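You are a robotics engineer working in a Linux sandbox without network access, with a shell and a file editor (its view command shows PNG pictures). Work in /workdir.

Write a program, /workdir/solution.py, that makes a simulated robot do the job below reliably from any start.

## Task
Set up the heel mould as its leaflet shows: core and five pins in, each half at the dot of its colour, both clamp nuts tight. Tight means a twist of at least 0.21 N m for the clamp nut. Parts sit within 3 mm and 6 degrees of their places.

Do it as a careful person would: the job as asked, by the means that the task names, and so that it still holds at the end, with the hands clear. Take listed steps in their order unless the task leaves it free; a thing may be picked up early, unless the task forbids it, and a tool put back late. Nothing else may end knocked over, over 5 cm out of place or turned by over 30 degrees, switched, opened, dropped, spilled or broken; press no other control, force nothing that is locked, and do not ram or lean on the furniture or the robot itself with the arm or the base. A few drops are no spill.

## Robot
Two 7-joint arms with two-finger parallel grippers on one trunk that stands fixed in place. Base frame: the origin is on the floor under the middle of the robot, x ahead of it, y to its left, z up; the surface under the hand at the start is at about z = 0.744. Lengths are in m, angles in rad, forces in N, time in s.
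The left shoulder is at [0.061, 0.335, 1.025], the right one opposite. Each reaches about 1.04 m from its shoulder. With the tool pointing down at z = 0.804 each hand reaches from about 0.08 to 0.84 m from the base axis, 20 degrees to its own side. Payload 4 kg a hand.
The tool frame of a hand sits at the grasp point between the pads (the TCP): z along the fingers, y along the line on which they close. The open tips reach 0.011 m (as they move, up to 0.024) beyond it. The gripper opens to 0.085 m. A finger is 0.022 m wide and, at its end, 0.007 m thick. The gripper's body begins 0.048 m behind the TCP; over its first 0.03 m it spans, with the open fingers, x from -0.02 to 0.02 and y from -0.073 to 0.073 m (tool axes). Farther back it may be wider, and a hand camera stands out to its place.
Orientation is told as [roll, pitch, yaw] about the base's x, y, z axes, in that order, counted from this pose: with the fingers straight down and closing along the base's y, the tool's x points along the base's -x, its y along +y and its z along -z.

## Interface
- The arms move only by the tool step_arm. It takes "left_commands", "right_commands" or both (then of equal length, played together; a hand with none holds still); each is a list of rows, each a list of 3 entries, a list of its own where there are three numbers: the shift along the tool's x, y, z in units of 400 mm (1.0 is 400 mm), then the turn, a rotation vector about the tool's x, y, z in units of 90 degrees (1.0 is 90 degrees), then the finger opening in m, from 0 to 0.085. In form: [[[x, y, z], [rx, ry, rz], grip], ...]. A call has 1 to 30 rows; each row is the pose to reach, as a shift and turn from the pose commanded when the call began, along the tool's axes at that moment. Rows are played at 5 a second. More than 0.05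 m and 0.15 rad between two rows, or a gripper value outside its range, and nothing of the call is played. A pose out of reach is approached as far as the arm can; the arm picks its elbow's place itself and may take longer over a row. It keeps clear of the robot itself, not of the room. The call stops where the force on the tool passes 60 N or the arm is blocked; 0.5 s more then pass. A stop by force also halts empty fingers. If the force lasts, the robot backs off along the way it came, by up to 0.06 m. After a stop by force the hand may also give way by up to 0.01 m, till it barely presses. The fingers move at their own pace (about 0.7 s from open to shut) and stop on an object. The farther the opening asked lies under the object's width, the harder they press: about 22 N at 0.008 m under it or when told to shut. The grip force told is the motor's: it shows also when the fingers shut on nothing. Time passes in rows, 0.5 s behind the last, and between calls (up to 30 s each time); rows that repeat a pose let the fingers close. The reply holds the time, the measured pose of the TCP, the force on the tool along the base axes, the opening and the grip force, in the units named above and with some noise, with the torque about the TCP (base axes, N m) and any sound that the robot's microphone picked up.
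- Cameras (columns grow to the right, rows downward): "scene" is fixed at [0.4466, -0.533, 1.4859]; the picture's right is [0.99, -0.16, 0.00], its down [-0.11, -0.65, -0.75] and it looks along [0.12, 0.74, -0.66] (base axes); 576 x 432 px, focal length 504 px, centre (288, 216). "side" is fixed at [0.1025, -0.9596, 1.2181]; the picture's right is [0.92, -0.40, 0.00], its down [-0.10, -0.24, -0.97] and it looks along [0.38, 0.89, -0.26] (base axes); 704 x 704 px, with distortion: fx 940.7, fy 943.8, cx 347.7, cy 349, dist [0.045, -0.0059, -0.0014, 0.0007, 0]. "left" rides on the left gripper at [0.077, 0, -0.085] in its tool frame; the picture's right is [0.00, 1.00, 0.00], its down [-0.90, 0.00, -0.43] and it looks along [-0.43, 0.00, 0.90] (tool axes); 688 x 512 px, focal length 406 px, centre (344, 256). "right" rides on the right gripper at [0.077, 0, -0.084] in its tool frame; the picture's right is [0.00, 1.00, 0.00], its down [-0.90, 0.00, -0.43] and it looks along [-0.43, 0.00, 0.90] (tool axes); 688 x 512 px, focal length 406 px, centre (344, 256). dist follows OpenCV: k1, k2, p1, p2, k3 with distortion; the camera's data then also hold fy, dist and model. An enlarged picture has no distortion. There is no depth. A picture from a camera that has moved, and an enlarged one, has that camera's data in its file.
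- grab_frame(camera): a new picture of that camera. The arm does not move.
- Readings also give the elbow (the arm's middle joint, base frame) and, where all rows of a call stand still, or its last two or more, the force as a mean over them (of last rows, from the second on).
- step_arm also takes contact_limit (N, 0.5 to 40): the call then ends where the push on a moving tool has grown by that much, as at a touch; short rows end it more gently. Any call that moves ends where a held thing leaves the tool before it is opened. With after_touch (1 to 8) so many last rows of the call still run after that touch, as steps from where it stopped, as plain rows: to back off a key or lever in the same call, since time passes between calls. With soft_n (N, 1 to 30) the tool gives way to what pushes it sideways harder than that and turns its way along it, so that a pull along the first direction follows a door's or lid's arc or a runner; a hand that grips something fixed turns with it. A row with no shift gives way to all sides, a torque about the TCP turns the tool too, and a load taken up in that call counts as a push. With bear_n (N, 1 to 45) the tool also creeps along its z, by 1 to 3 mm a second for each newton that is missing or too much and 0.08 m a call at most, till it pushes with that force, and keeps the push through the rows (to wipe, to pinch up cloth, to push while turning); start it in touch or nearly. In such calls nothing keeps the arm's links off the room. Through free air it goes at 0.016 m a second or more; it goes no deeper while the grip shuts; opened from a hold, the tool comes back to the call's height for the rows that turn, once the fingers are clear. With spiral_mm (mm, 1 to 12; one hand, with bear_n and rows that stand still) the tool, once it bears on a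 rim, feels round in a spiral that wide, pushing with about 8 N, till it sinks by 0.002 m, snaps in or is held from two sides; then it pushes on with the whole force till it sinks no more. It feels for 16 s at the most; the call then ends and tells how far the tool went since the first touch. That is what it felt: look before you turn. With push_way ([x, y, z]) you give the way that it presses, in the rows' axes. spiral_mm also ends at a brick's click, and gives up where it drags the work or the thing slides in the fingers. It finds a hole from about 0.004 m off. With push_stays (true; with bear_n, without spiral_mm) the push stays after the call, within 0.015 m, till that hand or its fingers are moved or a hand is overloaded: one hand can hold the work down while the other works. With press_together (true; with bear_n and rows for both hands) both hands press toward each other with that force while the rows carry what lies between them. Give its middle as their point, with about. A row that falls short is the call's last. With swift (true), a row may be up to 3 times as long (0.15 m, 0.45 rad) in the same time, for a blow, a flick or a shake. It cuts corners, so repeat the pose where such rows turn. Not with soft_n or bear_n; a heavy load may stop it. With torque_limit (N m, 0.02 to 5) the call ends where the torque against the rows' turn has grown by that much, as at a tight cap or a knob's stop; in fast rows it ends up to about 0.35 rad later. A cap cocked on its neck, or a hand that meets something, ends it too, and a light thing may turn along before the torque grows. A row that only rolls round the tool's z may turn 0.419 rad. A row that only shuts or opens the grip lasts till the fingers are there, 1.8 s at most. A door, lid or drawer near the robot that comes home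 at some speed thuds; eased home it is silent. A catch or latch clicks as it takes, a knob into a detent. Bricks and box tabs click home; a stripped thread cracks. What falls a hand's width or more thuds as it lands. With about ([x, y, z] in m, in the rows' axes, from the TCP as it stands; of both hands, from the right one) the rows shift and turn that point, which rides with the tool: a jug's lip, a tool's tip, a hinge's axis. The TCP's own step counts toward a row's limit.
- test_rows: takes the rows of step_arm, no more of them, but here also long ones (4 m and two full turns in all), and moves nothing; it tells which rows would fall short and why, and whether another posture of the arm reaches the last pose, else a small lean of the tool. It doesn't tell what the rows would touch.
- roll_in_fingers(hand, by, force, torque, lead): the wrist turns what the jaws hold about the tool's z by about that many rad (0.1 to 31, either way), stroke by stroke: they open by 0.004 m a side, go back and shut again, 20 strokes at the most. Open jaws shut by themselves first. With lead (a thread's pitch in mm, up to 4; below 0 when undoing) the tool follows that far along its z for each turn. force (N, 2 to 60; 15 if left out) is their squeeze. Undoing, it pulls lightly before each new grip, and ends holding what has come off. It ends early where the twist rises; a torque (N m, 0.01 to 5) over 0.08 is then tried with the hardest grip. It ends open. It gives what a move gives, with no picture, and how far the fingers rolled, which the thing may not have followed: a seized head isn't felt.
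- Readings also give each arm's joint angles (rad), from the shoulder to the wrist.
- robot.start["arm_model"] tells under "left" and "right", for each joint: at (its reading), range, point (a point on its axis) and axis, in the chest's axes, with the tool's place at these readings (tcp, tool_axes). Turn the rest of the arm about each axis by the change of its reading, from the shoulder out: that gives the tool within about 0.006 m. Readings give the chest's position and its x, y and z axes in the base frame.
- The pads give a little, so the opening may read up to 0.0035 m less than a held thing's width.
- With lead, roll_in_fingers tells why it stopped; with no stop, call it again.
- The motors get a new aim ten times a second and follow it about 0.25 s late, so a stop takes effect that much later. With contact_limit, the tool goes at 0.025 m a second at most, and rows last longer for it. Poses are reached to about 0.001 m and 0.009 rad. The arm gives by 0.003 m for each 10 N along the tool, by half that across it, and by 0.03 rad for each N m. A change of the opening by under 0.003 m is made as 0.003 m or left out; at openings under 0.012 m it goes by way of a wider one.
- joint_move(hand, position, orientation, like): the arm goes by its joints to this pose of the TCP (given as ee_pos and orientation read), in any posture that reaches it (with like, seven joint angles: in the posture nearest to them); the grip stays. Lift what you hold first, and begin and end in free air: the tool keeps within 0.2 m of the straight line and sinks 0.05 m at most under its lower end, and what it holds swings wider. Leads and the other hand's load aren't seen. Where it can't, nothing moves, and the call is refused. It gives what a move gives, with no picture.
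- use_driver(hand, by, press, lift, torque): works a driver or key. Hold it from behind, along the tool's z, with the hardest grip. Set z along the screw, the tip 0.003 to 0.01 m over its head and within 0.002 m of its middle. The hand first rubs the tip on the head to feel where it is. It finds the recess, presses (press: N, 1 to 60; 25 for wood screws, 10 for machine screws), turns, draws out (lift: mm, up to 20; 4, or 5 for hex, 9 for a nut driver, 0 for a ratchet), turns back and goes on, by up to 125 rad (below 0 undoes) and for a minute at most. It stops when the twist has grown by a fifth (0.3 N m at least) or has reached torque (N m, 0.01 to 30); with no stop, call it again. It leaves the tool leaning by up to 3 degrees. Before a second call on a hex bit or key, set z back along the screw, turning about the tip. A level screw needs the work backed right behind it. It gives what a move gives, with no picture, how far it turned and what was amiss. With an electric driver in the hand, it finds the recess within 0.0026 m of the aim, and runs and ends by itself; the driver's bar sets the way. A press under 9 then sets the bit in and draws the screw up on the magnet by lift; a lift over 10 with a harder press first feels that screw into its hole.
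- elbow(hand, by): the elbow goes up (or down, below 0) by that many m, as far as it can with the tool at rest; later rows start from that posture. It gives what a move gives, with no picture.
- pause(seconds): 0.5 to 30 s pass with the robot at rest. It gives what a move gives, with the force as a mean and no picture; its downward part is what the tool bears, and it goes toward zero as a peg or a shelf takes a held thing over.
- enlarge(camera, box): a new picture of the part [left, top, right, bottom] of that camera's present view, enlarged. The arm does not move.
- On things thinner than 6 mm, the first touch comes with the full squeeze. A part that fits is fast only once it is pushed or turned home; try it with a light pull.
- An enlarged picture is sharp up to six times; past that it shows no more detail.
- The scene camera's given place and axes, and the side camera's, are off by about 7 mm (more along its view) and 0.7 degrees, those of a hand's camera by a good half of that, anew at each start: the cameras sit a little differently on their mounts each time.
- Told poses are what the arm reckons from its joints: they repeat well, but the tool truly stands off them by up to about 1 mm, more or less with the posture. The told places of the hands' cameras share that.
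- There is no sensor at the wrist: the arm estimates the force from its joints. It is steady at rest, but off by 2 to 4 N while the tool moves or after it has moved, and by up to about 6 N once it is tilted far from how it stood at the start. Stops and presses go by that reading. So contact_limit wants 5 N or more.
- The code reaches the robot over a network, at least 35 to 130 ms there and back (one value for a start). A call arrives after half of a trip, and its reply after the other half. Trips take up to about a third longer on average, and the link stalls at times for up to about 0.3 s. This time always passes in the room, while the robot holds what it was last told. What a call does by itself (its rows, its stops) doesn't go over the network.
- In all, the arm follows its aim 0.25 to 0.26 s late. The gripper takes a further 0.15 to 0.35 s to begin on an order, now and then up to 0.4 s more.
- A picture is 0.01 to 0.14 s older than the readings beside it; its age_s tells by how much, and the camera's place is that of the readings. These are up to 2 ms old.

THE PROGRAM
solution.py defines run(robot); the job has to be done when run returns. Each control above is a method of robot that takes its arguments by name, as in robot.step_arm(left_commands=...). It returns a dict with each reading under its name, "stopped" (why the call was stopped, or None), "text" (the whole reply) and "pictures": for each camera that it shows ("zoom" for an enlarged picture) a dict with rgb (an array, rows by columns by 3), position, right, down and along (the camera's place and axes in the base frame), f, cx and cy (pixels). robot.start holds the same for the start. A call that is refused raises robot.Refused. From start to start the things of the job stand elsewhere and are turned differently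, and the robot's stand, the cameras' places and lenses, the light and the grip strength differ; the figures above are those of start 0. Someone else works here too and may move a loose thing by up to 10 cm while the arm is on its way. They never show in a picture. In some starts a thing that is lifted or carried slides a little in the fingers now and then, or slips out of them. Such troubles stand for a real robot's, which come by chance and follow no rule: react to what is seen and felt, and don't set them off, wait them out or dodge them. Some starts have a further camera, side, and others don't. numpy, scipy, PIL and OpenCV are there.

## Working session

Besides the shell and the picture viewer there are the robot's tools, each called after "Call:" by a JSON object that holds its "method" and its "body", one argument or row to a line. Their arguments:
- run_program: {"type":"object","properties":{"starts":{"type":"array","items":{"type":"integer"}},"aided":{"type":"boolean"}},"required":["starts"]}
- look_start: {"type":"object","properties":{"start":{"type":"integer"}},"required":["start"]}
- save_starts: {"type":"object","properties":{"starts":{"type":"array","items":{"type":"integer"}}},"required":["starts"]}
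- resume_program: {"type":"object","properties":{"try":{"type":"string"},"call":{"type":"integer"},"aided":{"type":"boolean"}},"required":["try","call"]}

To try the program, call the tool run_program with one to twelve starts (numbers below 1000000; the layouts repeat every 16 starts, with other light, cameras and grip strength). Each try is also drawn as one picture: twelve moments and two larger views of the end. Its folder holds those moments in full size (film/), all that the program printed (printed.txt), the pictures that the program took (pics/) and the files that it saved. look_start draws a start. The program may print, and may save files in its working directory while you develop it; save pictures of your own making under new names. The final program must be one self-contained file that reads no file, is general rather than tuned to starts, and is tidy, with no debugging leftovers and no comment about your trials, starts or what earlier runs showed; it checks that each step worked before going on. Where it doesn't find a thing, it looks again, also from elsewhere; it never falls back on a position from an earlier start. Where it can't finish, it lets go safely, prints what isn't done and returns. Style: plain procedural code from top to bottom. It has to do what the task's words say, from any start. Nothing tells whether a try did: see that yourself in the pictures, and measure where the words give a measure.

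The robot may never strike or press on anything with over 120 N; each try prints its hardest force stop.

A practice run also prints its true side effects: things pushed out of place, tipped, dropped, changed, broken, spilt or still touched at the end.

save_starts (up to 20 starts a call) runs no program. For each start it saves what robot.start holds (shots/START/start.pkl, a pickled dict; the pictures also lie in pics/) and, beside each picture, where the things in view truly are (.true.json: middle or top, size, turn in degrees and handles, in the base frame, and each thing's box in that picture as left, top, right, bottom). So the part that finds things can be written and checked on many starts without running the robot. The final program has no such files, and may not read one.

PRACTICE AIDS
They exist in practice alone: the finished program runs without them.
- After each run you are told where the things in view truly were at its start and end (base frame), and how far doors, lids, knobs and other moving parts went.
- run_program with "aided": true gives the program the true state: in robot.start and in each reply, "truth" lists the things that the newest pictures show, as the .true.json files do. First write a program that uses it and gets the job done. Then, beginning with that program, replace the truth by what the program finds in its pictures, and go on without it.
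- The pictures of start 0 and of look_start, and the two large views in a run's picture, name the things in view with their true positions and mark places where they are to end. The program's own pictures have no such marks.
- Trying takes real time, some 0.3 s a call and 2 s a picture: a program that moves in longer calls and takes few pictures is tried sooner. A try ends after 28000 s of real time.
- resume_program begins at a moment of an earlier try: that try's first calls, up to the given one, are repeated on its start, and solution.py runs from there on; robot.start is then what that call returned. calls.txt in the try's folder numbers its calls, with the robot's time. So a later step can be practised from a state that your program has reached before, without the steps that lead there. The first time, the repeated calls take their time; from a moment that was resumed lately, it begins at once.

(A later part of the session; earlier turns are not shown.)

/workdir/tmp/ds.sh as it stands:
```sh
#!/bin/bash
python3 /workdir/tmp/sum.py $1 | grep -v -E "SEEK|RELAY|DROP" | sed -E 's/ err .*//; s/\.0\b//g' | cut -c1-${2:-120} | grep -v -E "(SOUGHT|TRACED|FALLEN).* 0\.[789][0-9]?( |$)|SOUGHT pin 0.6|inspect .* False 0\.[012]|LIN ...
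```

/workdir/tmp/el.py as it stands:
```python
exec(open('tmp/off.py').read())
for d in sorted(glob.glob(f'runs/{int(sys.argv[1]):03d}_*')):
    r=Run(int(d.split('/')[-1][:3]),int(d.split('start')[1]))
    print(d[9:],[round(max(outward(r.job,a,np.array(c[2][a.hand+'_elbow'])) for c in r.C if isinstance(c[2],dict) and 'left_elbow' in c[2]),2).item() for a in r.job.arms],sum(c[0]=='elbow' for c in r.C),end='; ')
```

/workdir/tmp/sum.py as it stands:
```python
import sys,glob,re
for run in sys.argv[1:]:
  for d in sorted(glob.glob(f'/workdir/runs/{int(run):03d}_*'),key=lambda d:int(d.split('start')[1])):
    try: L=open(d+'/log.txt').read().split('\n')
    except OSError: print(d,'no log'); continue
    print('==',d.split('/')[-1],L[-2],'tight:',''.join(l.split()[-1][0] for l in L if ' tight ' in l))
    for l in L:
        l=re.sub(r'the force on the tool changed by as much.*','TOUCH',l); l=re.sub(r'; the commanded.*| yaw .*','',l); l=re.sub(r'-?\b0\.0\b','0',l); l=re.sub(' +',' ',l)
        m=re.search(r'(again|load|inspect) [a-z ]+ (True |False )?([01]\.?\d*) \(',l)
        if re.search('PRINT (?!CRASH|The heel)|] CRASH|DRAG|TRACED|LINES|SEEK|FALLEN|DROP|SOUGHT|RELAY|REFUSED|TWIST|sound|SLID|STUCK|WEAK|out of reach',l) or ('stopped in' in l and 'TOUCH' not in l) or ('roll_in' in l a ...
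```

```bash
cd /workdir && grep -E "pin" runs/027_start3/log.txt | grep -v -E "False 0\.[012]|SEEK" | sed -E 's/\.0\b//g; s/ yaw.*//' | cut -c1-135 | sed -n '7,62p'
```

```text
[161 226s] PLAN pin left final 1.4 (774.1 136.5 785.8 | 0 -12 -52.5) (678.7 81.6 798.4 | -0 -12 -58.3)
[164 230s]  again pin 0.86 (-0.4 -0.7 0 | -0 0 0) err [0.3 0.1 0.1] tilt 0
[168 238s]  DROP pin 0 6 (-72.2 113.6 13.3 | 0 -0 35.7)
[180 253s]  again pin rack 0.99 (0.5 -0.1 0.1 | -0 -0 0.1) 
[190 262s]  inspect pin False 0.84 (-1.1 0.7 0.1 | 0.8 6.5 0) err [0.7 0.3 0.2] tilt 7
[194 262s]  inspect pin True 0.82 (-0.6 0.4 0.1 | -0.6 0.2 -0) err [0.4 0.9 0.3] tilt 0
[198 262s]  inspect pin True 0.83 (-1 0.1 0.1 | -1.3 0.9 -0) err [0.4 0.5 0.3] tilt 0
[202 262s]  inspect pin True 0.82 (-0.8 0.8 0.1 | 0.3 0.4 0) err [-0.1  0.2  0.3] tilt 0
[206 262s]  inspect pin True 0.77 (-1.1 0.6 0.3 | -0.2 1.2 -0) err [-0.3 -0.2  0.5] tilt 0
[206 262s]  SOUGHT pin 0.77 (757.8 261.5 739.5 | -0.2 1.2 97.6) err [-0.3 -0.2  0.5] tilt 0
[206 262s] PLAN pin left final 0.6 (757.5 262.4 784.3 | -0.4 -1.1 -52.4) (679.6 80.2 796.6 | -0 -0 -73.3)
[210 270s]  again pin 0.78 (-0.1 0.4 0 | 0 -0 1.4) err [-0.   0.1  0.5] tilt 0
[218 280s]  load pin 0.82 (-0.6 -0.1 0.8 | 0 1 -0)  err [ 0.4 -0.   0.3] tilt 1
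[230 294s]  inspect pin True 0.78 (-1.5 0.3 -0.4 | 1.4 1.8 0) err [ 0.5  1.2 -0.2] tilt 0
[230 294s] PLAN pin left final 1 (761.5 231 785.2 | -0.4 -6.2 -52.3) (644 79.8 797.6 | -0 -6 -58.3)
[233 298s]  again pin 0.81 (-0.1 0.2 0 | 0 -0 0.1) err [-0.   0.4  0.3] tilt 0
[238 308s]  DROP pin 3 8 (-118.5 63.6 73.5 | -0.4 -0.1 34.9)
[250 323s]  again pin rack 0.91 (0 0 0.1 | -0 -0 0) 
[260 331s]  inspect pin False 0.81 (-1.2 1 -0.3 | 1.4 6.2 0.1) err [ 0.5  0.2 -0.1] tilt 7
[264 331s]  inspect pin True 0.81 (-0.6 0.6 0.2 | -0.2 0.2 -0) err [0.4 0.9 0.5] tilt 0
[268 331s]  inspect pin True 0.79 (-0.6 0.6 0 | -0.3 -0.3 -0) err [0.2 0.5 0.3] tilt 0
[314 400s]  SOUGHT pin 0.85 (691.7 133.6 758.2 | 134 90 0) err [ 0.3 -0.2  0.2] tilt 90
[314 400s] PLAN pin left RELAY 42.5 (692.4 134.3 780.7 | 0 -0 -134) (461 45 758.5 | 0 -0 180)
[335 446s] PLAN pin right RELAY 12.4 (424.3 45.2 759.3 | 0 -45 -0) (753.6 209.5 780.8 | 0 45 -112.4)
[348 471s]  load pin 0.8 (-0.6 -0.2 0.2 | -0.8 -0.2 -2.2)  err [-0.4 -0.2  0.8] tilt 3
[355 476s]  load pin 0.8 (0.3 1.2 -0.2 | -0.2 0.6 0.1)  err [0.4 0.4 0.3] tilt 1
[362 480s]  load pin 0.81 (0.3 0 -0.1 | -0.1 0.1 0.2)  err [ 0.3 -0.   0.3] tilt 1
[372 487s]  load pin 0.77 (1.1 -0.6 0.3 | -0 -0.3 0.3)  err [0.5 0.3 0. ] tilt 1
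[387 515s]  again pin rack 0.96 (0.8 -0 0 | -0 -0 0.2) 
[397 524s]  inspect pin False 0.81 (-0.8 0.9 -0.3 | 1.4 6 0.1) err [ 0.6  0.3 -0.1] tilt 7
[401 524s]  inspect pin True 0.83 (-0.2 0.6 -0.1 | -0.3 -0.3 0) err [0.2 1.  0.2] tilt 0
[405 524s]  inspect pin True 0.8 (-0.5 0.8 0.1 | -0.1 0.4 -0) err [-0.1  0.5  0.4] tilt 0
[409 524s]  inspect pin True 0.75 (-0 0.8 -0.1 | 0.2 2.9 0) err [-0.6  0.4  0.2] tilt 5
[409 524s]  SOUGHT pin 0.75 (761.5 231.6 739.2 | 0.1 2.9 97.8) err [-0.6  0.4  0.2] tilt 5
[409 524s] PLAN pin left final 1.1 (761.3 233.9 784 | -0.1 -2.9 -82.2) (644.4 79.1 796.6 | -0 -0 -73.3)
[413 532s]  again pin 0.78 (-0.2 0.3 0 | -0 0 -0.8) err [-0.4  0.6  0.2] tilt 5
[421 541s]  load pin 0.87 (-0.4 0.5 -0.4 | -0.6 -2.3 -0.1)  err [0.7 0.3 0.7] tilt 2
[433 556s]  inspect pin True 0.85 (-0.1 -0 -0.1 | 0.3 0.2 0) err [0.3 0.2 0.1] tilt 0
[433 556s] PLAN pin left final 1 (765.3 200.3 785.3 | -0.1 -6.3 -52.2) (663.1 38.1 797.6 | -0 -6 -73.3)
[436 560s]  again pin 0.82 (-0.2 0.1 0 | -0 0 -0.1) err [-0.2  0.8  0.4] tilt 0
[441 569s]  DROP pin 1 8 (-137.4 107.2 72.9 | -0.1 -0.2 36.2)
[447 580s]  again pin rack 0.88 (-0.5 0.1 0 | -0 -0 0.1) 
[457 589s]  inspect pin False 0.82 (-0.8 1 -0.4 | 1.9 6.2 0.1) err [-0.2 -0.1 -0.2] tilt 7
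[461 589s]  inspect pin True 0.85 (-0.3 0.5 0.1 | -0.8 0.4 -0) err [0.3 0.6 0.4] tilt 0
[511 659s]  SOUGHT pin 0.87 (713.5 105.8 758.2 | 108 90 0) err [0.8 0.6 0.2] tilt 90
[511 659s] PLAN pin right RELAY 11.3 (704.7 78.8 783 | 0 -30 72) (752.9 208.3 774.2 | 0 60 -112.1)
[530 695s]  load pin 0.7 (1 1.4 0.7 | -0.5 -0.1 -1.2)  err [0.8 0.3 0. ] tilt 1
[546 725s]  again pin rack 0.9 (0.9 1.1 0 | -0 -0 0.5) 
[556 734s]  inspect pin False 0.82 (-1.2 0.8 -0.5 | 1.8 6.4 0.1) err [ 0.3  0.5 -0.2] tilt 7
[560 734s]  inspect pin True 0.79 (-0.6 0.3 0.2 | -0.7 -0.2 0) err [ 0.7 -0.1  0.6] tilt 0
[568 734s]  inspect pin True 0.81 (-0.8 0.6 -0 | -0.2 -0.2 -0) err [0.2 0.1 0.4] tilt 0
[568 734s]  SOUGHT pin 0.81 (760.3 231.1 739.4 | -0.2 -0.2 98.3) err [0.2 0.1 0.4] tilt 0
[568 734s] PLAN pin left final 1 (760.2 230.9 784.2 | 0.3 0.1 -51.7) (663.3 37.4 796.6 | -0 -0 -73.3)
[572 743s]  again pin 0.84 (0.1 0.1 0 | -0 0 0.1) err [0.4 0.  0.4] tilt 0
[581 753s]  load pin 0.94 (0.1 0.3 -0.4 | 0 0.4 -0)  err [0.8 0.2 0.6] tilt 0
[593 768s]  inspect pin True 0.9 (-1 -0.3 -0.2 | 0.2 0.9 0) err [-0.1  0.1  0. ] tilt 0
```

Call:
{"method": "run_program", "body": {
  "starts": [0,5,7,9,11,15],
  "aided": true
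}}

```text
start 0: the program ran to its end; ended at 2728 s after 1885 calls; force stops 0; side effects: none; picture: runs/028_start0/film.png
truly, at the start (base frame, m): pocket core middle [0.493, 0.177, 0.758], turned 151.0 degrees; core pin middle [0.775, 0.202, 0.764], turned -87.0 degrees; core pin middle [0.776, 0.171, 0.764], turned -87.0 degrees; core pin middle [0.778, 0.139, 0.764], turned -87.0 degrees; core pin middle [0.78, 0.107, 0.764], turned -87.0 degrees; core pin middle [0.781, 0.075, 0.764], turned -87.0 degrees; chase frame middle [0.683, -0.115, 0.751], turned -4.0 degrees; red dot mould half middle [0.517, 0.416, 0.757], turned -39.0 degrees; blue dot mould half middle [0.615, 0.282, 0.757], turned -158.0 degrees; top plate middle [0.744, 0.474, 0.751], turned 57.0 degrees; sprue bush middle [0.725, 0.198, 0.755], turned 99.0 degrees; clamp nut middle [0.462, 0.098, 0.753], turned 144.0 degrees; clamp nut middle [0.474, 0.019, 0.753], turned 29.0 degrees; red block heel middle [0.612, -0.324, 0.767], turned -73.0 degrees
truly, at the end (base frame, m): pocket core middle [0.637, 0.104, 0.768], turned -86.0 degrees; core pin middle [0.653, 0.122, 0.77], turned 35.0 degrees; core pin middle [0.618, 0.119, 0.769], turned 10.0 degrees; core pin middle [0.639, 0.078, 0.77], turned 152.0 degrees; core pin middle [0.655, 0.09, 0.77], turned 95.0 degrees; core pin middle [0.622, 0.087, 0.769], turned 21.0 degrees; chase frame middle [0.638, 0.1, 0.773], turned 95.0 degrees; red dot mould half middle [0.617, 0.098, 0.779], turned -85.0 degrees; blue dot mould half middle [0.658, 0.102, 0.779], turned -85.0 degrees; top plate middle [0.638, 0.1, 0.799], turned 95.0 degrees; sprue bush middle [0.638, 0.1, 0.806], turned -69.0 degrees; clamp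 nut middle [0.632, 0.165, 0.823], turned 120.0 degrees; clamp nut middle [0.643, 0.035, 0.823], turned 172.0 degrees; red block heel middle [0.612, -0.324, 0.767], turned -73.0 degrees; red block heel middle [0.697, -0.316, 0.767], turned -105.0 degrees; gold trim plate middle [0.756, -0.241, 0.748], turned -70.0 degrees

start 5: the program ran to its end; ended at 876 s after 557 calls; force stops 0; side effects: hm pin1 is still touched; hm pin1 does not stay where it was left; pressed on window with the arm or base; picture: runs/028_start5/film.png
truly, at the start (base frame, m): pocket core middle [0.395, 0.037, 0.743], turned -108.0 degrees; core pin middle [0.711, 0.018, 0.75], turned -93.0 degrees; core pin middle [0.709, -0.014, 0.75], turned -93.0 degrees; core pin middle [0.707, -0.046, 0.75], turned -93.0 degrees; core pin middle [0.706, -0.078, 0.75], turned -93.0 degrees; core pin middle [0.704, -0.11, 0.75], turned -93.0 degrees; chase frame middle [0.587, -0.318, 0.737], turned 7.0 degrees; red dot mould half middle [0.632, 0.077, 0.743], turned -104.0 degrees; blue dot mould half middle [0.741, 0.104, 0.743], turned 73.0 degrees; top plate middle [0.565, 0.222, 0.737], turned -178.0 degrees; sprue bush middle [0.718, -0.301, 0.743], turned -98.0 degrees; clamp nut middle [0.456, -0.149, 0.739], turned 61.0 degrees; clamp nut middle [0.39, -0.228, 0.739], turned 84.0 degrees; red block heel middle [0.491, -0.52, 0.753], turned -82.0 degrees; red block heel middle [0.576, -0.526, 0.753], turned -114.0 degrees; bush stand middle [0.729, -0.227, 0.74], turned -94.0 degrees
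truly, at the end (base frame, m):

start 7: the program ran to its end; ended at 1673 s after 1068 calls; force stops 0; side effects: none; picture: runs/028_start7/film.png
truly, at the start (base frame, m): pocket core middle [0.438, 0.171, 0.744], turned -12.0 degrees; core pin middle [0.769, 0.028, 0.751], turned -108.0 degrees; core pin middle [0.759, -0.002, 0.751], turned -108.0 degrees; core pin middle [0.75, -0.033, 0.751], turned -108.0 degrees; core pin middle [0.74, -0.063, 0.751], turned -108.0 degrees; core pin middle [0.73, -0.094, 0.751], turned -108.0 degrees; chase frame middle [0.694, -0.269, 0.738], turned 146.0 degrees; red dot mould half middle [0.583, 0.128, 0.744], turned -96.0 degrees; blue dot mould half middle [0.732, 0.123, 0.744], turned 51.0 degrees; top plate middle [0.66, 0.285, 0.738], turned -134.0 degrees; sprue bush middle [0.461, -0.026, 0.744], turned 129.0 degrees; clamp nut middle [0.488, -0.167, 0.74], turned 106.0 degrees; clamp nut middle [0.517, -0.244, 0.74], turned 178.0 degrees; red block heel middle [0.495, -0.44, 0.754], turned -84.0 degrees; red block heel middle [0.58, -0.448, 0.754], turned -116.0 degrees; gold trim plate middle [0.652, -0.385, 0.735], turned -81.0 degrees
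truly, at the end (base frame, m):

start 9: the program ran to its end; ended at 3838 s after 2544 calls; force stops 0; side effects: none; picture: runs/028_start9/film.png
truly, at the start (base frame, m): pocket core middle [0.559, 0.199, 0.763], turned -131.0 degrees; core pin middle [0.745, 0.179, 0.77], turned -76.0 degrees; core pin middle [0.753, 0.148, 0.77], turned -76.0 degrees; core pin middle [0.761, 0.117, 0.77], turned -76.0 degrees; core pin middle [0.769, 0.086, 0.77], turned -76.0 degrees; core pin middle [0.777, 0.055, 0.77], turned -76.0 degrees; chase frame middle [0.651, -0.139, 0.756], turned -74.0 degrees; red dot mould half middle [0.549, 0.295, 0.763], turned -15.0 degrees; blue dot mould half middle [0.674, 0.261, 0.763], turned -80.0 degrees; top plate middle [0.641, 0.43, 0.757], turned -5.0 degrees; sprue bush middle [0.827, 0.14, 0.762], turned -172.0 degrees; clamp nut middle [0.479, -0.068, 0.759], turned -141.0 degrees; clamp nut middle [0.541, -0.155, 0.759], turned -127.0 degrees; red block heel middle [0.612, -0.365, 0.772], turned -74.0 degrees; red block heel middle [0.697, -0.36, 0.772], turned -106.0 degrees
truly, at the end (base frame, m): pocket core middle [0.647, 0.061, 0.773], turned -86.0 degrees; core pin middle [0.663, 0.079, 0.775], turned -86.0 degrees; core pin middle [0.627, 0.077, 0.775], turned 153.0 degrees; core pin middle [0.648, 0.037, 0.775], turned 174.0 degrees; core pin middle [0.663, 0.047, 0.775], turned 138.0 degrees; core pin middle [0.631, 0.045, 0.775], turned -87.0 degrees; chase frame middle [0.646, 0.058, 0.778], turned -86.0 degrees; red dot mould half middle [0.626, 0.056, 0.785], turned -87.0 degrees; blue dot mould half middle [0.667, 0.059, 0.785], turned -87.0 degrees; top plate middle [0.647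, 0.058, 0.805], turned 94.0 degrees; sprue bush middle [0.647, 0.058, 0.811], turned -162.0 degrees; clamp nut middle [0.651, -0.007, 0.828], turned -88.0 degrees; clamp nut middle [0.643, 0.122, 0.828], turned 160.0 degrees; red block heel middle [0.612, -0.365, 0.772], turned -74.0 degrees; red block heel middle [0.697, -0.36, 0.772], turned -106.0 degrees; gold trim plate middle [0.758, -0.286, 0.754], turned -71.0 degrees

start 11: the program ran to its end; ended at 974 s after 685 calls; force stops 0; side effects: hm pin1 is still touched; picture: runs/028_start11/film.png
truly, at the start (base frame, m): pocket core middle [0.436, 0.047, 0.755], turned -20.0 degrees; core pin middle [0.774, -0.067, 0.762], turned -104.0 degrees; core pin middle [0.767, -0.098, 0.762], turned -104.0 degrees; core pin middle [0.759, -0.129, 0.762], turned -104.0 degrees; core pin middle [0.752, -0.16, 0.762], turned -104.0 degrees; core pin middle [0.744, -0.191, 0.762], turned -104.0 degrees; chase frame middle [0.613, -0.315, 0.749], turned -14.0 degrees; red dot mould half middle [0.518, -0.023, 0.755], turned -133.0 degrees; blue dot mould half middle [0.732, 0.06, 0.755], turned -113.0 degrees; top plate middle [0.698, 0.245, 0.749], turned 61.0 degrees; sprue bush middle [0.738, -0.421, 0.755], turned -138.0 degrees; clamp nut middle [0.468, -0.122, 0.751], turned 149.0 degrees; clamp nut middle [0.439, -0.273, 0.751], turned -4.0 degrees; bush stand middle [0.774, -0.267, 0.752], turned -95.0 degrees; red block heel middle [0.534, -0.558, 0.765], turned -83.0 degrees; core pin rack middle [0.759, -0.129, 0.75], turned -104.0 degrees
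truly, at the end (base frame, m):

start 15: the program ran to its end; ended at 2849 s after 1861 calls; force stops 0; side effects: none; picture: runs/028_start15/film.png
truly, at the start (base frame, m): pocket core middle [0.48, 0.047, 0.76], turned -112.0 degrees; core pin middle [0.739, 0.17, 0.767], turned -70.0 degrees; core pin middle [0.75, 0.14, 0.767], turned -70.0 degrees; core pin middle [0.761, 0.11, 0.767], turned -70.0 degrees; core pin middle [0.772, 0.08, 0.767], turned -70.0 degrees; core pin middle [0.783, 0.05, 0.767], turned -70.0 degrees; chase frame middle [0.49, -0.273, 0.754], turned -175.0 degrees; red dot mould half middle [0.646, 0.263, 0.76], turned -109.0 degrees; blue dot mould half middle [0.74, 0.28, 0.76], turned 64.0 degrees; top plate middle [0.488, 0.272, 0.754], turned -37.0 degrees; sprue bush middle [0.494, -0.157, 0.76], turned 114.0 degrees; clamp nut middle [0.464, -0.007, 0.756], turned -87.0 degrees; clamp nut middle [0.609, -0.125, 0.756], turned 160.0 degrees; red block heel middle [0.606, -0.374, 0.77], turned -75.0 degrees
truly, at the end (base frame, m): pocket core middle [0.641, 0.052, 0.77], turned -87.0 degrees; core pin middle [0.657, 0.07, 0.772], turned -74.0 degrees; core pin middle [0.622, 0.068, 0.772], turned 28.0 degrees; core pin middle [0.642, 0.027, 0.772], turned -55.0 degrees; core pin middle [0.658, 0.038, 0.772], turned -35.0 degrees; core pin middle [0.625, 0.036, 0.772], turned 150.0 degrees; chase frame middle [0.641, 0.049, 0.776], turned -87.0 degrees; red dot mould half middle [0.62, 0.047, 0.782], turned -87.0 degrees; blue dot mould half middle [0.353, 0.085, 0.767], turned 95.0 degrees; top plate middle [0.488, 0.272, 0.754], turned -37.0 degrees; sprue bush middle [0.494, -0.157, 0.76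], turned 114.0 degrees; clamp nut middle [0.464, -0.007, 0.756], turned -87.0 degrees; clamp nut middle [0.609, -0.125, 0.756], turned 160.0 degrees; red block heel middle [0.606, -0.374, 0.77], turned -75.0 degrees; red block heel middle [0.69, -0.369, 0.77], turned -107.0 degrees; gold trim plate middle [0.752, -0.295, 0.751], turned -72.0 degrees
```

```bash
cd /workdir && cp -r src tmp/src_028 && sed -i 's/|LINES \\\[/|inspect pin False 0.[789]|hardest press of base, trunk or arm so far: [0-9]+ N( \\\/ stops so far: [0-9]+)? \\| None|LINES \\[/' tmp/ds.sh && tmp/ds.sh 28 110 | head -90; python3 tmp/el.py 28
```

```text
== 028_start0 [1885 2728s] cpu 216 tight: 
   [127 198s] again core 0.06 ()
   [127 198s] PRINT the core isn't where it was
   [450 661s] LINES [(2.2, [765, 166, 776], 1), (1.3, [885, -7, 832], 0), (1.2, [771, 196, 773], 0.8)]
   [450 661s] SOUGHT pin 0.55 (763.9 163.8 761.2 | 0 10 72)
   [464 684s] load pin 0.75 (-0.5 0.5 -0.1 | 0.3 7.6 0.2) SLID
   [549 792s] LINES [(1.9, [759, 128, 775], 0.9), (1.3, [773, 166, 774], 0.9), (1.2, [777, 140, 776], 1)]
   [549 792s] SOUGHT pin 0.55 (764.5 128 761.3 | 0 20 180)
   [554 804s] again pin 0.33 ()
   [554 804s] PRINT the pin isn't where it was
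   [617 878s] LINES [(1.9, [759, 127, 775], 0.9), (1.2, [774, 166, 774], 0.9), (1.1, [774, 144, 773], 0.8)]
   [617 878s] SOUGHT pin 0.55 (764.5 128.1 761.3 | 0 20 -172)
   [622 889s] again pin 0.34 ()
   [622 889s] PRINT the pin isn't where it was
   [685 966s] LINES [(1.8, [760, 127, 775], 0.9), (1.2, [769, 198, 773], 0.8), (1.2, [774, 166, 774], 0.9)]
   [685 966s] SOUGHT pin 0.55 (764.5 125.9 761.3 | 0 20 164)
   [690 979s] again pin 0.34 ()
   [690 979s] PRINT the pin isn't where it was
   [753 1053s] LINES [(1.9, [760, 128, 775], 0.9), (1.2, [774, 165, 774], 0.9), (1.2, [774, 144, 773], 0.8)]
   [753 1053s] SOUGHT pin 0.55 (764.5 125.8 761.3 | 0 20 156)
   [758 1066s] again pin 0.38 ()
   [758 1066s] PRINT the pin isn't where it was
   [820 1140s] LINES [(1.9, [760, 128, 775], 0.9), (1.2, [773, 166, 774], 0.9), (1.1, [770, 200, 774], 0.9)]
   [820 1140s] SOUGHT pin 0.55 (764.5 130.2 761.3 | 0 20 -160)
   [827 1157s] again pin 0.43 ()
   [827 1157s] PRINT the pin isn't where it was
   [889 1230s] LINES [(1.8, [759, 127, 775], 0.9), (1.2, [774, 144, 773], 0.8), (1.1, [773, 166, 774], 0.9)]
   [889 1230s] SOUGHT pin 0.55 (764.5 128.1 761.4 | 0 20 -172)
   [894 1241s] again pin 0.3 ()
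   [894 1241s] PRINT the pin isn't where it was
   [957 1317s] LINES [(1.8, [768, 134, 763], 0), (1.3, [773, 166, 774], 0.9), (1.2, [771, 198, 774], 0.9)]
   [963 1331s] TRACED 0 None 
   [963 1331s] SOUGHT pin 0.55 (781.3 140.7 762.8 | 152 90 0)
   [979 1362s] load pin 0.36 (0 0 0 | 0 0 0)
   [1066 1490s] < step_arm heard: thud / stopped in row 1 (left hand): the held thing left the tool
   [1066 1490s] PRINT the pin slipped out of the fingers
   [1196 1657s] < step_arm stopped in row 4 (left hand): the held thing left the tool
   [1196 1657s] PRINT the pin slipped out of the fingers
   [1662 2349s] < step_arm stopped in row 4 (left hand): the held thing left the tool
   [1662 2349s] PRINT the sprue bush slipped out of the fingers
   [1689 2398s] < step_arm stopped in row 4 (left hand): the held thing left the tool
   [1689 2398s] PRINT the sprue bush slipped out of the fingers
   [1705 2430s] STUCK (0.8 1 -4.5 | 0.1 0 -0.1) [1.1, 0, 0.7]
== 028_start5 [557 876s] cpu 69 tight: 
   [259 402s] LINES [(2.9, [663, -85, 732], 0), (2.1, [661, -89, 754], 0), (1.2, [801, -252, 746], 0.3)]
   [505 799s] < step_arm left hand out of reach, approached as far as the arm can: row 1 (row 1: joint 5, 7 at
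   [506 800s] < step_arm left hand out of reach, approached as far as the arm can: row 1 (row 1: joint 5, 7 at
   [507 801s] < step_arm left hand out of reach, approached as far as the arm can: row 2 (row 2: joint 5, 7 at
   [508 802s] < step_arm left hand out of reach, approached as far as the arm can: row 1 (row 1: joint 5, 7 at
   [509 802s] < step_arm left hand out of reach, approached as far as the arm can: row 1 (row 1: joint 5, 7 at
   [510 803s] < step_arm left hand out of reach, approached as far as the arm can: row 1 (row 1: joint 5, 7 at
   [513 813s] < step_arm the left upper arm leant on something, up to 45 N / hardest press of base, trunk or a
   [513 813s] PRINT the left hand was stopped on its way
   [514 814s] < elbow left hand out of reach, approached as far as the arm can: row 1 / the left upper arm lea
   [515 815s] < step_arm the left upper arm leant on something, up to 57 N / hardest press of base, trunk or a
   [515 815s] PRINT the left hand was stopped on its way
   [516 817s] < elbow left hand out of reach, approached as far as the arm can: row 1 / the left upper arm lea
   [517 818s] < step_arm the left upper arm leant on something, up to 74 N / hardest press of base, trunk or a
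   [517 818s] PRINT the left hand was stopped on its way
   [518 820s] < elbow left hand out of reach, approached as far as the arm can: row 1 / the left upper arm lea
   [519 821s] < step_arm the left upper arm leant on something, up to 92 N / hardest press of base, trunk or a
   [519 821s] PRINT the left hand was stopped on its way
   [520 823s] < elbow left hand out of reach, approached as far as the arm can: row 1 / the left upper arm lea
   [521 823s] < step_arm the left upper arm leant on something, up to 53 N / hardest press of base, trunk or a
   [521 823s] PRINT the left hand was stopped on its way
   [522 825s] < elbow left hand out of reach, approached as far as the arm can: row 1 / the left upper arm lea
   [523 826s] < step_arm the left upper arm leant on something, up to 64 N / hardest press of base, trunk or a
   [523 826s] PRINT the left hand was stopped on its way
   [524 828s] < elbow left hand out of reach, approached as far as the arm can: row 1 / the left upper arm lea
   [525 829s] < step_arm the left upper arm leant on something, up to 75 N / hardest press of base, trunk or a
   [525 829s] PRINT the left hand was stopped on its way
   [526 832s] < elbow left hand out of reach, approached as far as the arm can: row 1 / the left upper arm lea
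   [527 832s] < step_arm the left upper arm leant on something, up to 61 N / hardest press of base, trunk or a
   [527 832s] PRINT the left hand was stopped on its way
   [528 834s] < elbow left hand out of reach, approached as far as the arm can: row 1 / the left upper arm lea
   [529 835s] < step_arm the left upper arm leant on something, up to 70 N / hardest press of base, trunk or a
   [529 835s] PRINT the left hand was stopped on its way
   [530 837s] < elbow left hand out of reach, approached as far as the arm can: row 1 / the left upper arm lea
   [531 839s] < step_arm the left upper arm leant on something, up to 95 N / hardest press of base, trunk or a
   [531 839s] PRINT the left hand was stopped on its way
   [531 839s] PRINT GAVE UP pin [([-134, 118, -2], 0), ([-102, 119, -2], 0), ([-69, 119, -2], 0), ([-37, 121, 
   [532 842s] < elbow left hand out of reach, approached as far as the arm can: row 1 / the left upper arm lea
   [533 843s] < step_arm the left upper arm leant on something, up to 188 N / hardest press of base, trunk or 
   [533 843s] PRINT the left hand was stopped on its way
   [534 846s] < elbow left hand out of reach, approached as far as the arm can: row 1 / the left upper arm lea
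   [535 847s] < step_arm left hand out of reach, approached as far as the arm can: row 1 (row 1: joint 5, 7 at
   [535 847s] PRINT the left hand was stopped on its way
   [536 849s] < elbow left hand out of reach, approached as far as the arm can: row 1 / the left upper arm lea
   [537 850s] < step_arm left hand out of reach, approached as far as the arm can: row 1 (row 1: joint 5, 7 at
   [537 850s] PRINT the left hand was stopped on its way
start0 [0.43, 0.45] 13; start11 [0.48, 0.37] 9; start15 [0.5, 0.42] 21; start5 [0.53, 0.39] 27; start7 [0.38, 0.47] 4; start9 [0.42, 0.43] 50; grep: warning: stray \ before /
Traceback (most recent call last):
  File "/workdir/tmp/sum.py", line 10, in <module>
    if re.search('PRINT (?!CRASH|The heel)|] CRASH|DRAG|TRACED|LINES|SEEK|FALLEN|DROP|SOUGHT|RELAY|REFUSED|TWIST|sound|SLID|STUCK|WEAK|out of reach',l) or ('stopped in' in l and 'TOUCH' not in l) or ('roll_in' in l and 'stopped' in l and 'torque asked' not in l) or (m and ((0.35 if "inspect pin" in l else 0)<float(m[3])<0.68 or m[2]=='False ' and "nut" not in l and float(m[3])>.35)): print('  ',l[:170])
                                                                                                                                                                                                                                                                                                                                                                                                   ~~~~~^^^^^^^^^^^^^^
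BrokenPipeError: [Errno 32] Broken pipe
```

```bash
cd /workdir && wc -l src/*.py && cat src/c_motion.py
```

```text
  370 src/a_shapes.py
  307 src/b_vision.py
  259 src/c_motion.py
  440 src/d_sight.py
   28 src/drops.py
  152 src/e_plan.py
  239 src/f_handle.py
  115 src/g_job.py
   34 src/hooks.py
   26 src/lab.py
   68 src/z_debug.py
 2038 total


# ---------------------------------------------------------------- moving the arms

UPPER_ARM, FOREARM, WRIST_TO_TCP = 0.4208, 0.3143, 0.3095
LONGEST_SPAN = 0.727
FULL_OPENING = 0.085
CRUISE = 0.095
TOUCH = 10.0


class Trouble(Exception):
    """A step didn't work out; the text says how."""


def tool_in(readings, hand):
    turn = Rotation.from_euler("xyz", readings[hand + "_orientation"]).as_rotvec()
    return pose_of(readings[hand + "_ee_pos"], turn) @ DOWN


def arm_of(start, hand):
    picture, tool = start["pictures"][hand], tool_in(start, hand)
    joints = np.array(start["arm_model"][hand]["point"]) @ start["chest axes"] + start["chest position"]
    chroma = chroma_of(picture["rgb"][:300].astype(np.float32)).reshape(-1, 2)
    return Record(hand=hand, side=np.sign(joints[0, 1]), shoulder=np.r_[joints[0, :2], joints[1, 2]],
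                  tool=tool, aim=tool, elbow=np.array(start[hand + "_elbow"]), joints=start[hand + "_joint angles"],
                  opening=FULL_OPENING, width=start[hand + "_grip_width"],
                  load=None, grip=None, hold=None, gripped=0.0,
                  mount=inverse(tool) @ told_pose(picture), correction=np.eye(4), f=picture["f"],
                  size=np.array(picture["rgb"].shape[1::-1]),
                  bench_chroma=np.median(chroma, axis=0))


def between(a, b, share):
    pose = a @ pose_of(turn=share * turn_between(a, b))
    return shifted(pose, share * (b[:3, 3] - a[:3, 3]))


def close_to(a, b, distance, angle):
    return length(a[:3, 3] - b[:3, 3]) < distance and length(turn_between(a, b)) < angle


def take_readings(arm, reply, target=None):
    """Note a reply. Rows count from the commanded pose, so that is tracked too, as the arm's aim."""
    arm.tool = tool_in(reply, arm.hand)
    arm.elbow = np.array(reply[arm.hand + "_elbow"])
    arm.joints = reply[arm.hand + "_joint angles"]
    arm.width = reply[arm.hand + "_grip_width"]
    reached = target is not None and not reply["stopped"] and close_to(arm.tool, target, 2.5 * MM, 0.02)
    arm.aim = between(target, arm.tool, 0.3) if reached else arm.tool
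    return reply


def named(job, name):
    return [thing for thing in job.things if thing.name == name]


def middle_of(thing):
    return apply(thing.pose, thing.shape.middle)


def is_lying_pin(thing):
    return thing.name == "pin" and abs(thing.pose[2, 2]) < 0.5


def forget(thing):
    if thing.pose is not None:
        thing.last_pose, thing.pose, thing.score = thing.pose, None, 0.0


def lose(thing, how):
    forget(thing)
    raise Trouble(f"the {thing.name} {how}")


def held_pose(arm):
    return arm.tool @ inverse(arm.hold)


def unload(arm):
    thing, arm.load = arm.load, None
    thing.pose = held_pose(arm)
    return thing


def follow(job, arm, poses, pace=0.045, **options):
    """Go through the poses in straight lines, pace metres a row. Gives why it stopped, or None."""
    while poses:
        steps = []
        for a, b in zip([arm.aim] + poses, poses):
            count = 1 + int(max(length(b[:3, 3] - a[:3, 3]) / pace, length(turn_between(a, b)) / 0.145))
            steps += [between(a, b, (i + 1) / count) for i in range(count)]
        steps, poses = steps[:30], steps[30:]
        rows = [[((inverse(arm.aim) @ step)[:3, 3] / 0.4).tolist(),
                 (turn_between(arm.aim, step) / (90 * DEG)).tolist(), float(arm.opening)] for step in steps]
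        reply = take_readings(arm, job.robot.step_arm(**{arm.hand + "_commands": rows}, **options), steps[-1])
        if arm.load is not None and ("left the tool" in reply["text"] or arm.width < arm.gripped / 3):
            lose(unload(arm), "slipped out of the fingers")
        if reply["stopped"]:
            return reply["stopped"]
    return None


def set_fingers(job, arm, opening):
    if opening != arm.opening:
        arm.opening = opening
        follow(job, arm, [arm.aim] * 2)


def posture(arm, tool, elbow=None):
    """The arm's figures for a tool pose, with the elbow at its highest unless it is given."""
    wrist = tool[:3, 3] - WRIST_TO_TCP * tool[:3, 2]
    span, way = length(wrist - arm.shoulder), unit(wrist - arm.shoulder)
    if elbow is None:
        along = (UPPER_ARM ** 2 - FOREARM ** 2 + span ** 2) / (2 * span)
        elbow = arm.shoulder + along * way + np.sqrt(max(UPPER_ARM ** 2 - along ** 2, 0)) * unit(UP - way * way[2])
    forearm = unit(wrist - elbow)
    hinge = unit(np.cross(elbow - arm.shoulder, forearm))
    twist = np.arctan2(tool[:3, 2] @ hinge, tool[:3, 2] @ np.cross(hinge, forearm))
    x, y, z = forearm @ tool[:3, :3]
    return Record(span=span, way=way, elbow=elbow, twist=twist, bend=np.arccos(z), roll=np.arctan2(y, x))


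def strain(arm, tool):
    """0 where the arm is at ease, 1 or so near a limit, infinite beyond one."""
    state = posture(arm, tool)
    slack = np.array([(LONGEST_SPAN - state.span) / 0.03, (state.span - 0.27) / 0.05,
                      (1.97 - state.bend) / 0.2, (state.bend - 0.3) / 0.2,
                      (100 * DEG - abs(state.twist)) / (25 * DEG), (162 * DEG - abs(state.roll)) / (25 * DEG)])
    return (np.maximum(1 - slack, 0) ** 2).sum() if slack.min() >= 0 else np.inf


def within_reach(arm, tool):
    state = posture(arm, tool)
    return shifted(tool, -max(state.span - LONGEST_SPAN, 0) * 1.1 * state.way * (1, 1, 0))


def swept_boxes(arm):
    """The boxes of the gripper and of what it carries."""
    boxes = gripper_boxes(arm.width)
    if arm.load is None:
        return boxes
    corners = apply(inverse(arm.hold), arm.load.shape.corners)
    return np.vstack([boxes, [[corners.min(0), corners.max(0)]]])


def bodies(job, *left_out):
    """(shape, pose) of every thing whose place is known."""
    return [(thing.shape, thing.pose) for thing in job.things
            if thing.pose is not None and not any(thing is other for other in left_out)]


def obstacles(job, *left_out):
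    return np.vstack([job.clutter] + [apply(pose, shape.skin[shape.normals @ pose[2, :3] > -0.5])
                                      for shape, pose in bodies(job, *left_out)])


def swing(arm, corners):
    """Poses through the corners, rolled so that the last joint doesn't run into its stop."""
    felt = posture(arm, arm.tool, arm.elbow).roll
    first = felt + (posture(arm, corners[0]).roll - felt + np.pi) % (2 * np.pi) - np.pi
    last = posture(arm, corners[-1]).roll
    axis = np.cross(corners[0][:3, 2], corners[-1][:3, 2])
    lean = unit(axis) * np.arctan2(length(axis), corners[0][:3, 2] @ corners[-1][:3, 2])
    places = np.array([corner[:3, 3] for corner in corners])
    count = 2 + int(max(length(np.diff(places, axis=0)).max() * (len(places) - 1) / 0.042,
                        (abs(last - first) + length(lean)) / 0.125))
    path = []
    for share in np.arange(1, count) / count:
        pose = pose_of(turn=share * lean) @ corners[0]
        pose[:3, 3] = [np.interp(share, np.linspace(0, 1, len(places)), values) for values in places.T]
        pose = within_reach(arm, pose)
        path.append(pose @ yawed(posture(arm, pose).roll - first - share * (last - first)))
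    return path


def route(job, arm, target):
    """A way up, across and down that keeps the hand and its load clear of everything known."""
    boxes, points = swept_boxes(arm), obstacles(job, arm.load)
    points = points[points[:, 2] > job.floor + CRUISE - 0.03]

    def aloft(pose):
        return within_reach(arm, raised(pose, max(job.floor + CRUISE - lowest(pose, boxes), 0)))

    start, end = aloft(arm.aim), aloft(target)
    options = []
    for back in (0.0, 0.05, 0.1, 0.16, 0.24):
        detour = [shifted(between(start, end, share), (-back, 0, 0)) for share in (1 / 3, 2 / 3)]
        path = [aloft(pose) for pose in swing(arm, [start, *detour, end])]
        options.append((min(gaps(points, pose, boxes).min() for pose in path) - 0.01 * back, path))
        if options[-1][0] > 0.012:
            break
    return [start, *max(options, key=lambda option: option[0])[1], end, target]


def raise_elbow(job, arm):
    """The elbow swings aside as the wrist rolls. Bring it back up, soon if it swings out, where a wall may be."""
    _, inward, sag = (posture(arm, arm.tool).elbow - arm.elbow) * (1, -arm.side, 1)
    if sag > 0.08 or inward > 0.05:
        take_readings(arm, job.robot.elbow(hand=arm.hand, by=float(max(sag, 0.02))))


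def approach(job, arm, target):
    """Move through free air to a pose, or as near to it as the arm can get."""
    for _ in range(3):
        if close_to(arm.tool, target, 3 * MM, 0.02):
            return
        poses = route(job, arm, target)
        for first in range(0, len(poses), 8):
            raise_elbow(job, arm)
            if follow(job, arm, poses[first:first + 8]):
                raise Trouble(f"the {arm.hand} hand was stopped on its way")


def travel(job, arm, target):
    approach(job, arm, target)
    if not close_to(arm.tool, target, 6 * MM, 0.04):
        raise Trouble(f"the {arm.hand} hand didn't get where it was sent")


def untwist(job, arm):
    """Bring an arm whose shoulder is wound round towards its stop into the ordinary posture."""
    if abs(arm.joints[0]) > 90 * DEG:
        like = [0.0, 0.4, 0.0, 1.5, 0.0, 1.3, float(np.clip(arm.joints[6], -2.5, 2.5))]
        turn = Rotation.from_matrix((arm.tool @ DOWN)[:3, :3]).as_euler("xyz")
        take_readings(arm, job.robot.joint_move(hand=arm.hand, position=arm.tool[:3, 3].tolist(),
                                                orientation=turn.tolist(), like=like))


def gazing(arm, point, distance, bearing, slant, row=0.0):
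    """Tool pose whose camera sees a point from that bearing, slant radians off the vertical.

    row: the angle by which the point lies from the middle of the picture towards the fingers.
    """
    camera = pose_of(point) @ yawed(bearing) @ pose_of(turn=(0, slant, 0)) @ pose_of(distance * UP)
    camera = camera @ DOWN @ yawed(-90 * DEG) @ pose_of(turn=(row, 0, 0))
    return camera @ inverse(arm.mount)


def outward(job, arm, points):
    """How far points lie from the mould along the bench, towards the arm's own side."""
    along = job.base.pose[:3, np.argmax(abs(job.base.pose[1, :2]))]
    return (points - job.base.pose[:3, 3]) @ along * np.sign(along[1]) * arm.side


def stand_by(job, arm, clear_of=None):
    """Wait on the arm's own side with the camera on the mould, or farther out, clear of a point."""
    post = gazing(arm, job.base.pose[:3, 3], 0.48, arm.side * 112 * DEG, 53 * DEG, 8 * DEG)
    if clear_of is not None and outward(job, arm, clear_of) > 0.07:
        post = shifted(post, (0, 0.07 * arm.side, 0))
    approach(job, arm, post)
    set_fingers(job, arm, FULL_OPENING)


def make_way(job, arm, point=None):
    """Send the other arm aside, so that this one can work at the point or at the mould."""
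    for other in job.arms:
        if other is not arm:
            stand_by(job, other, point)
```

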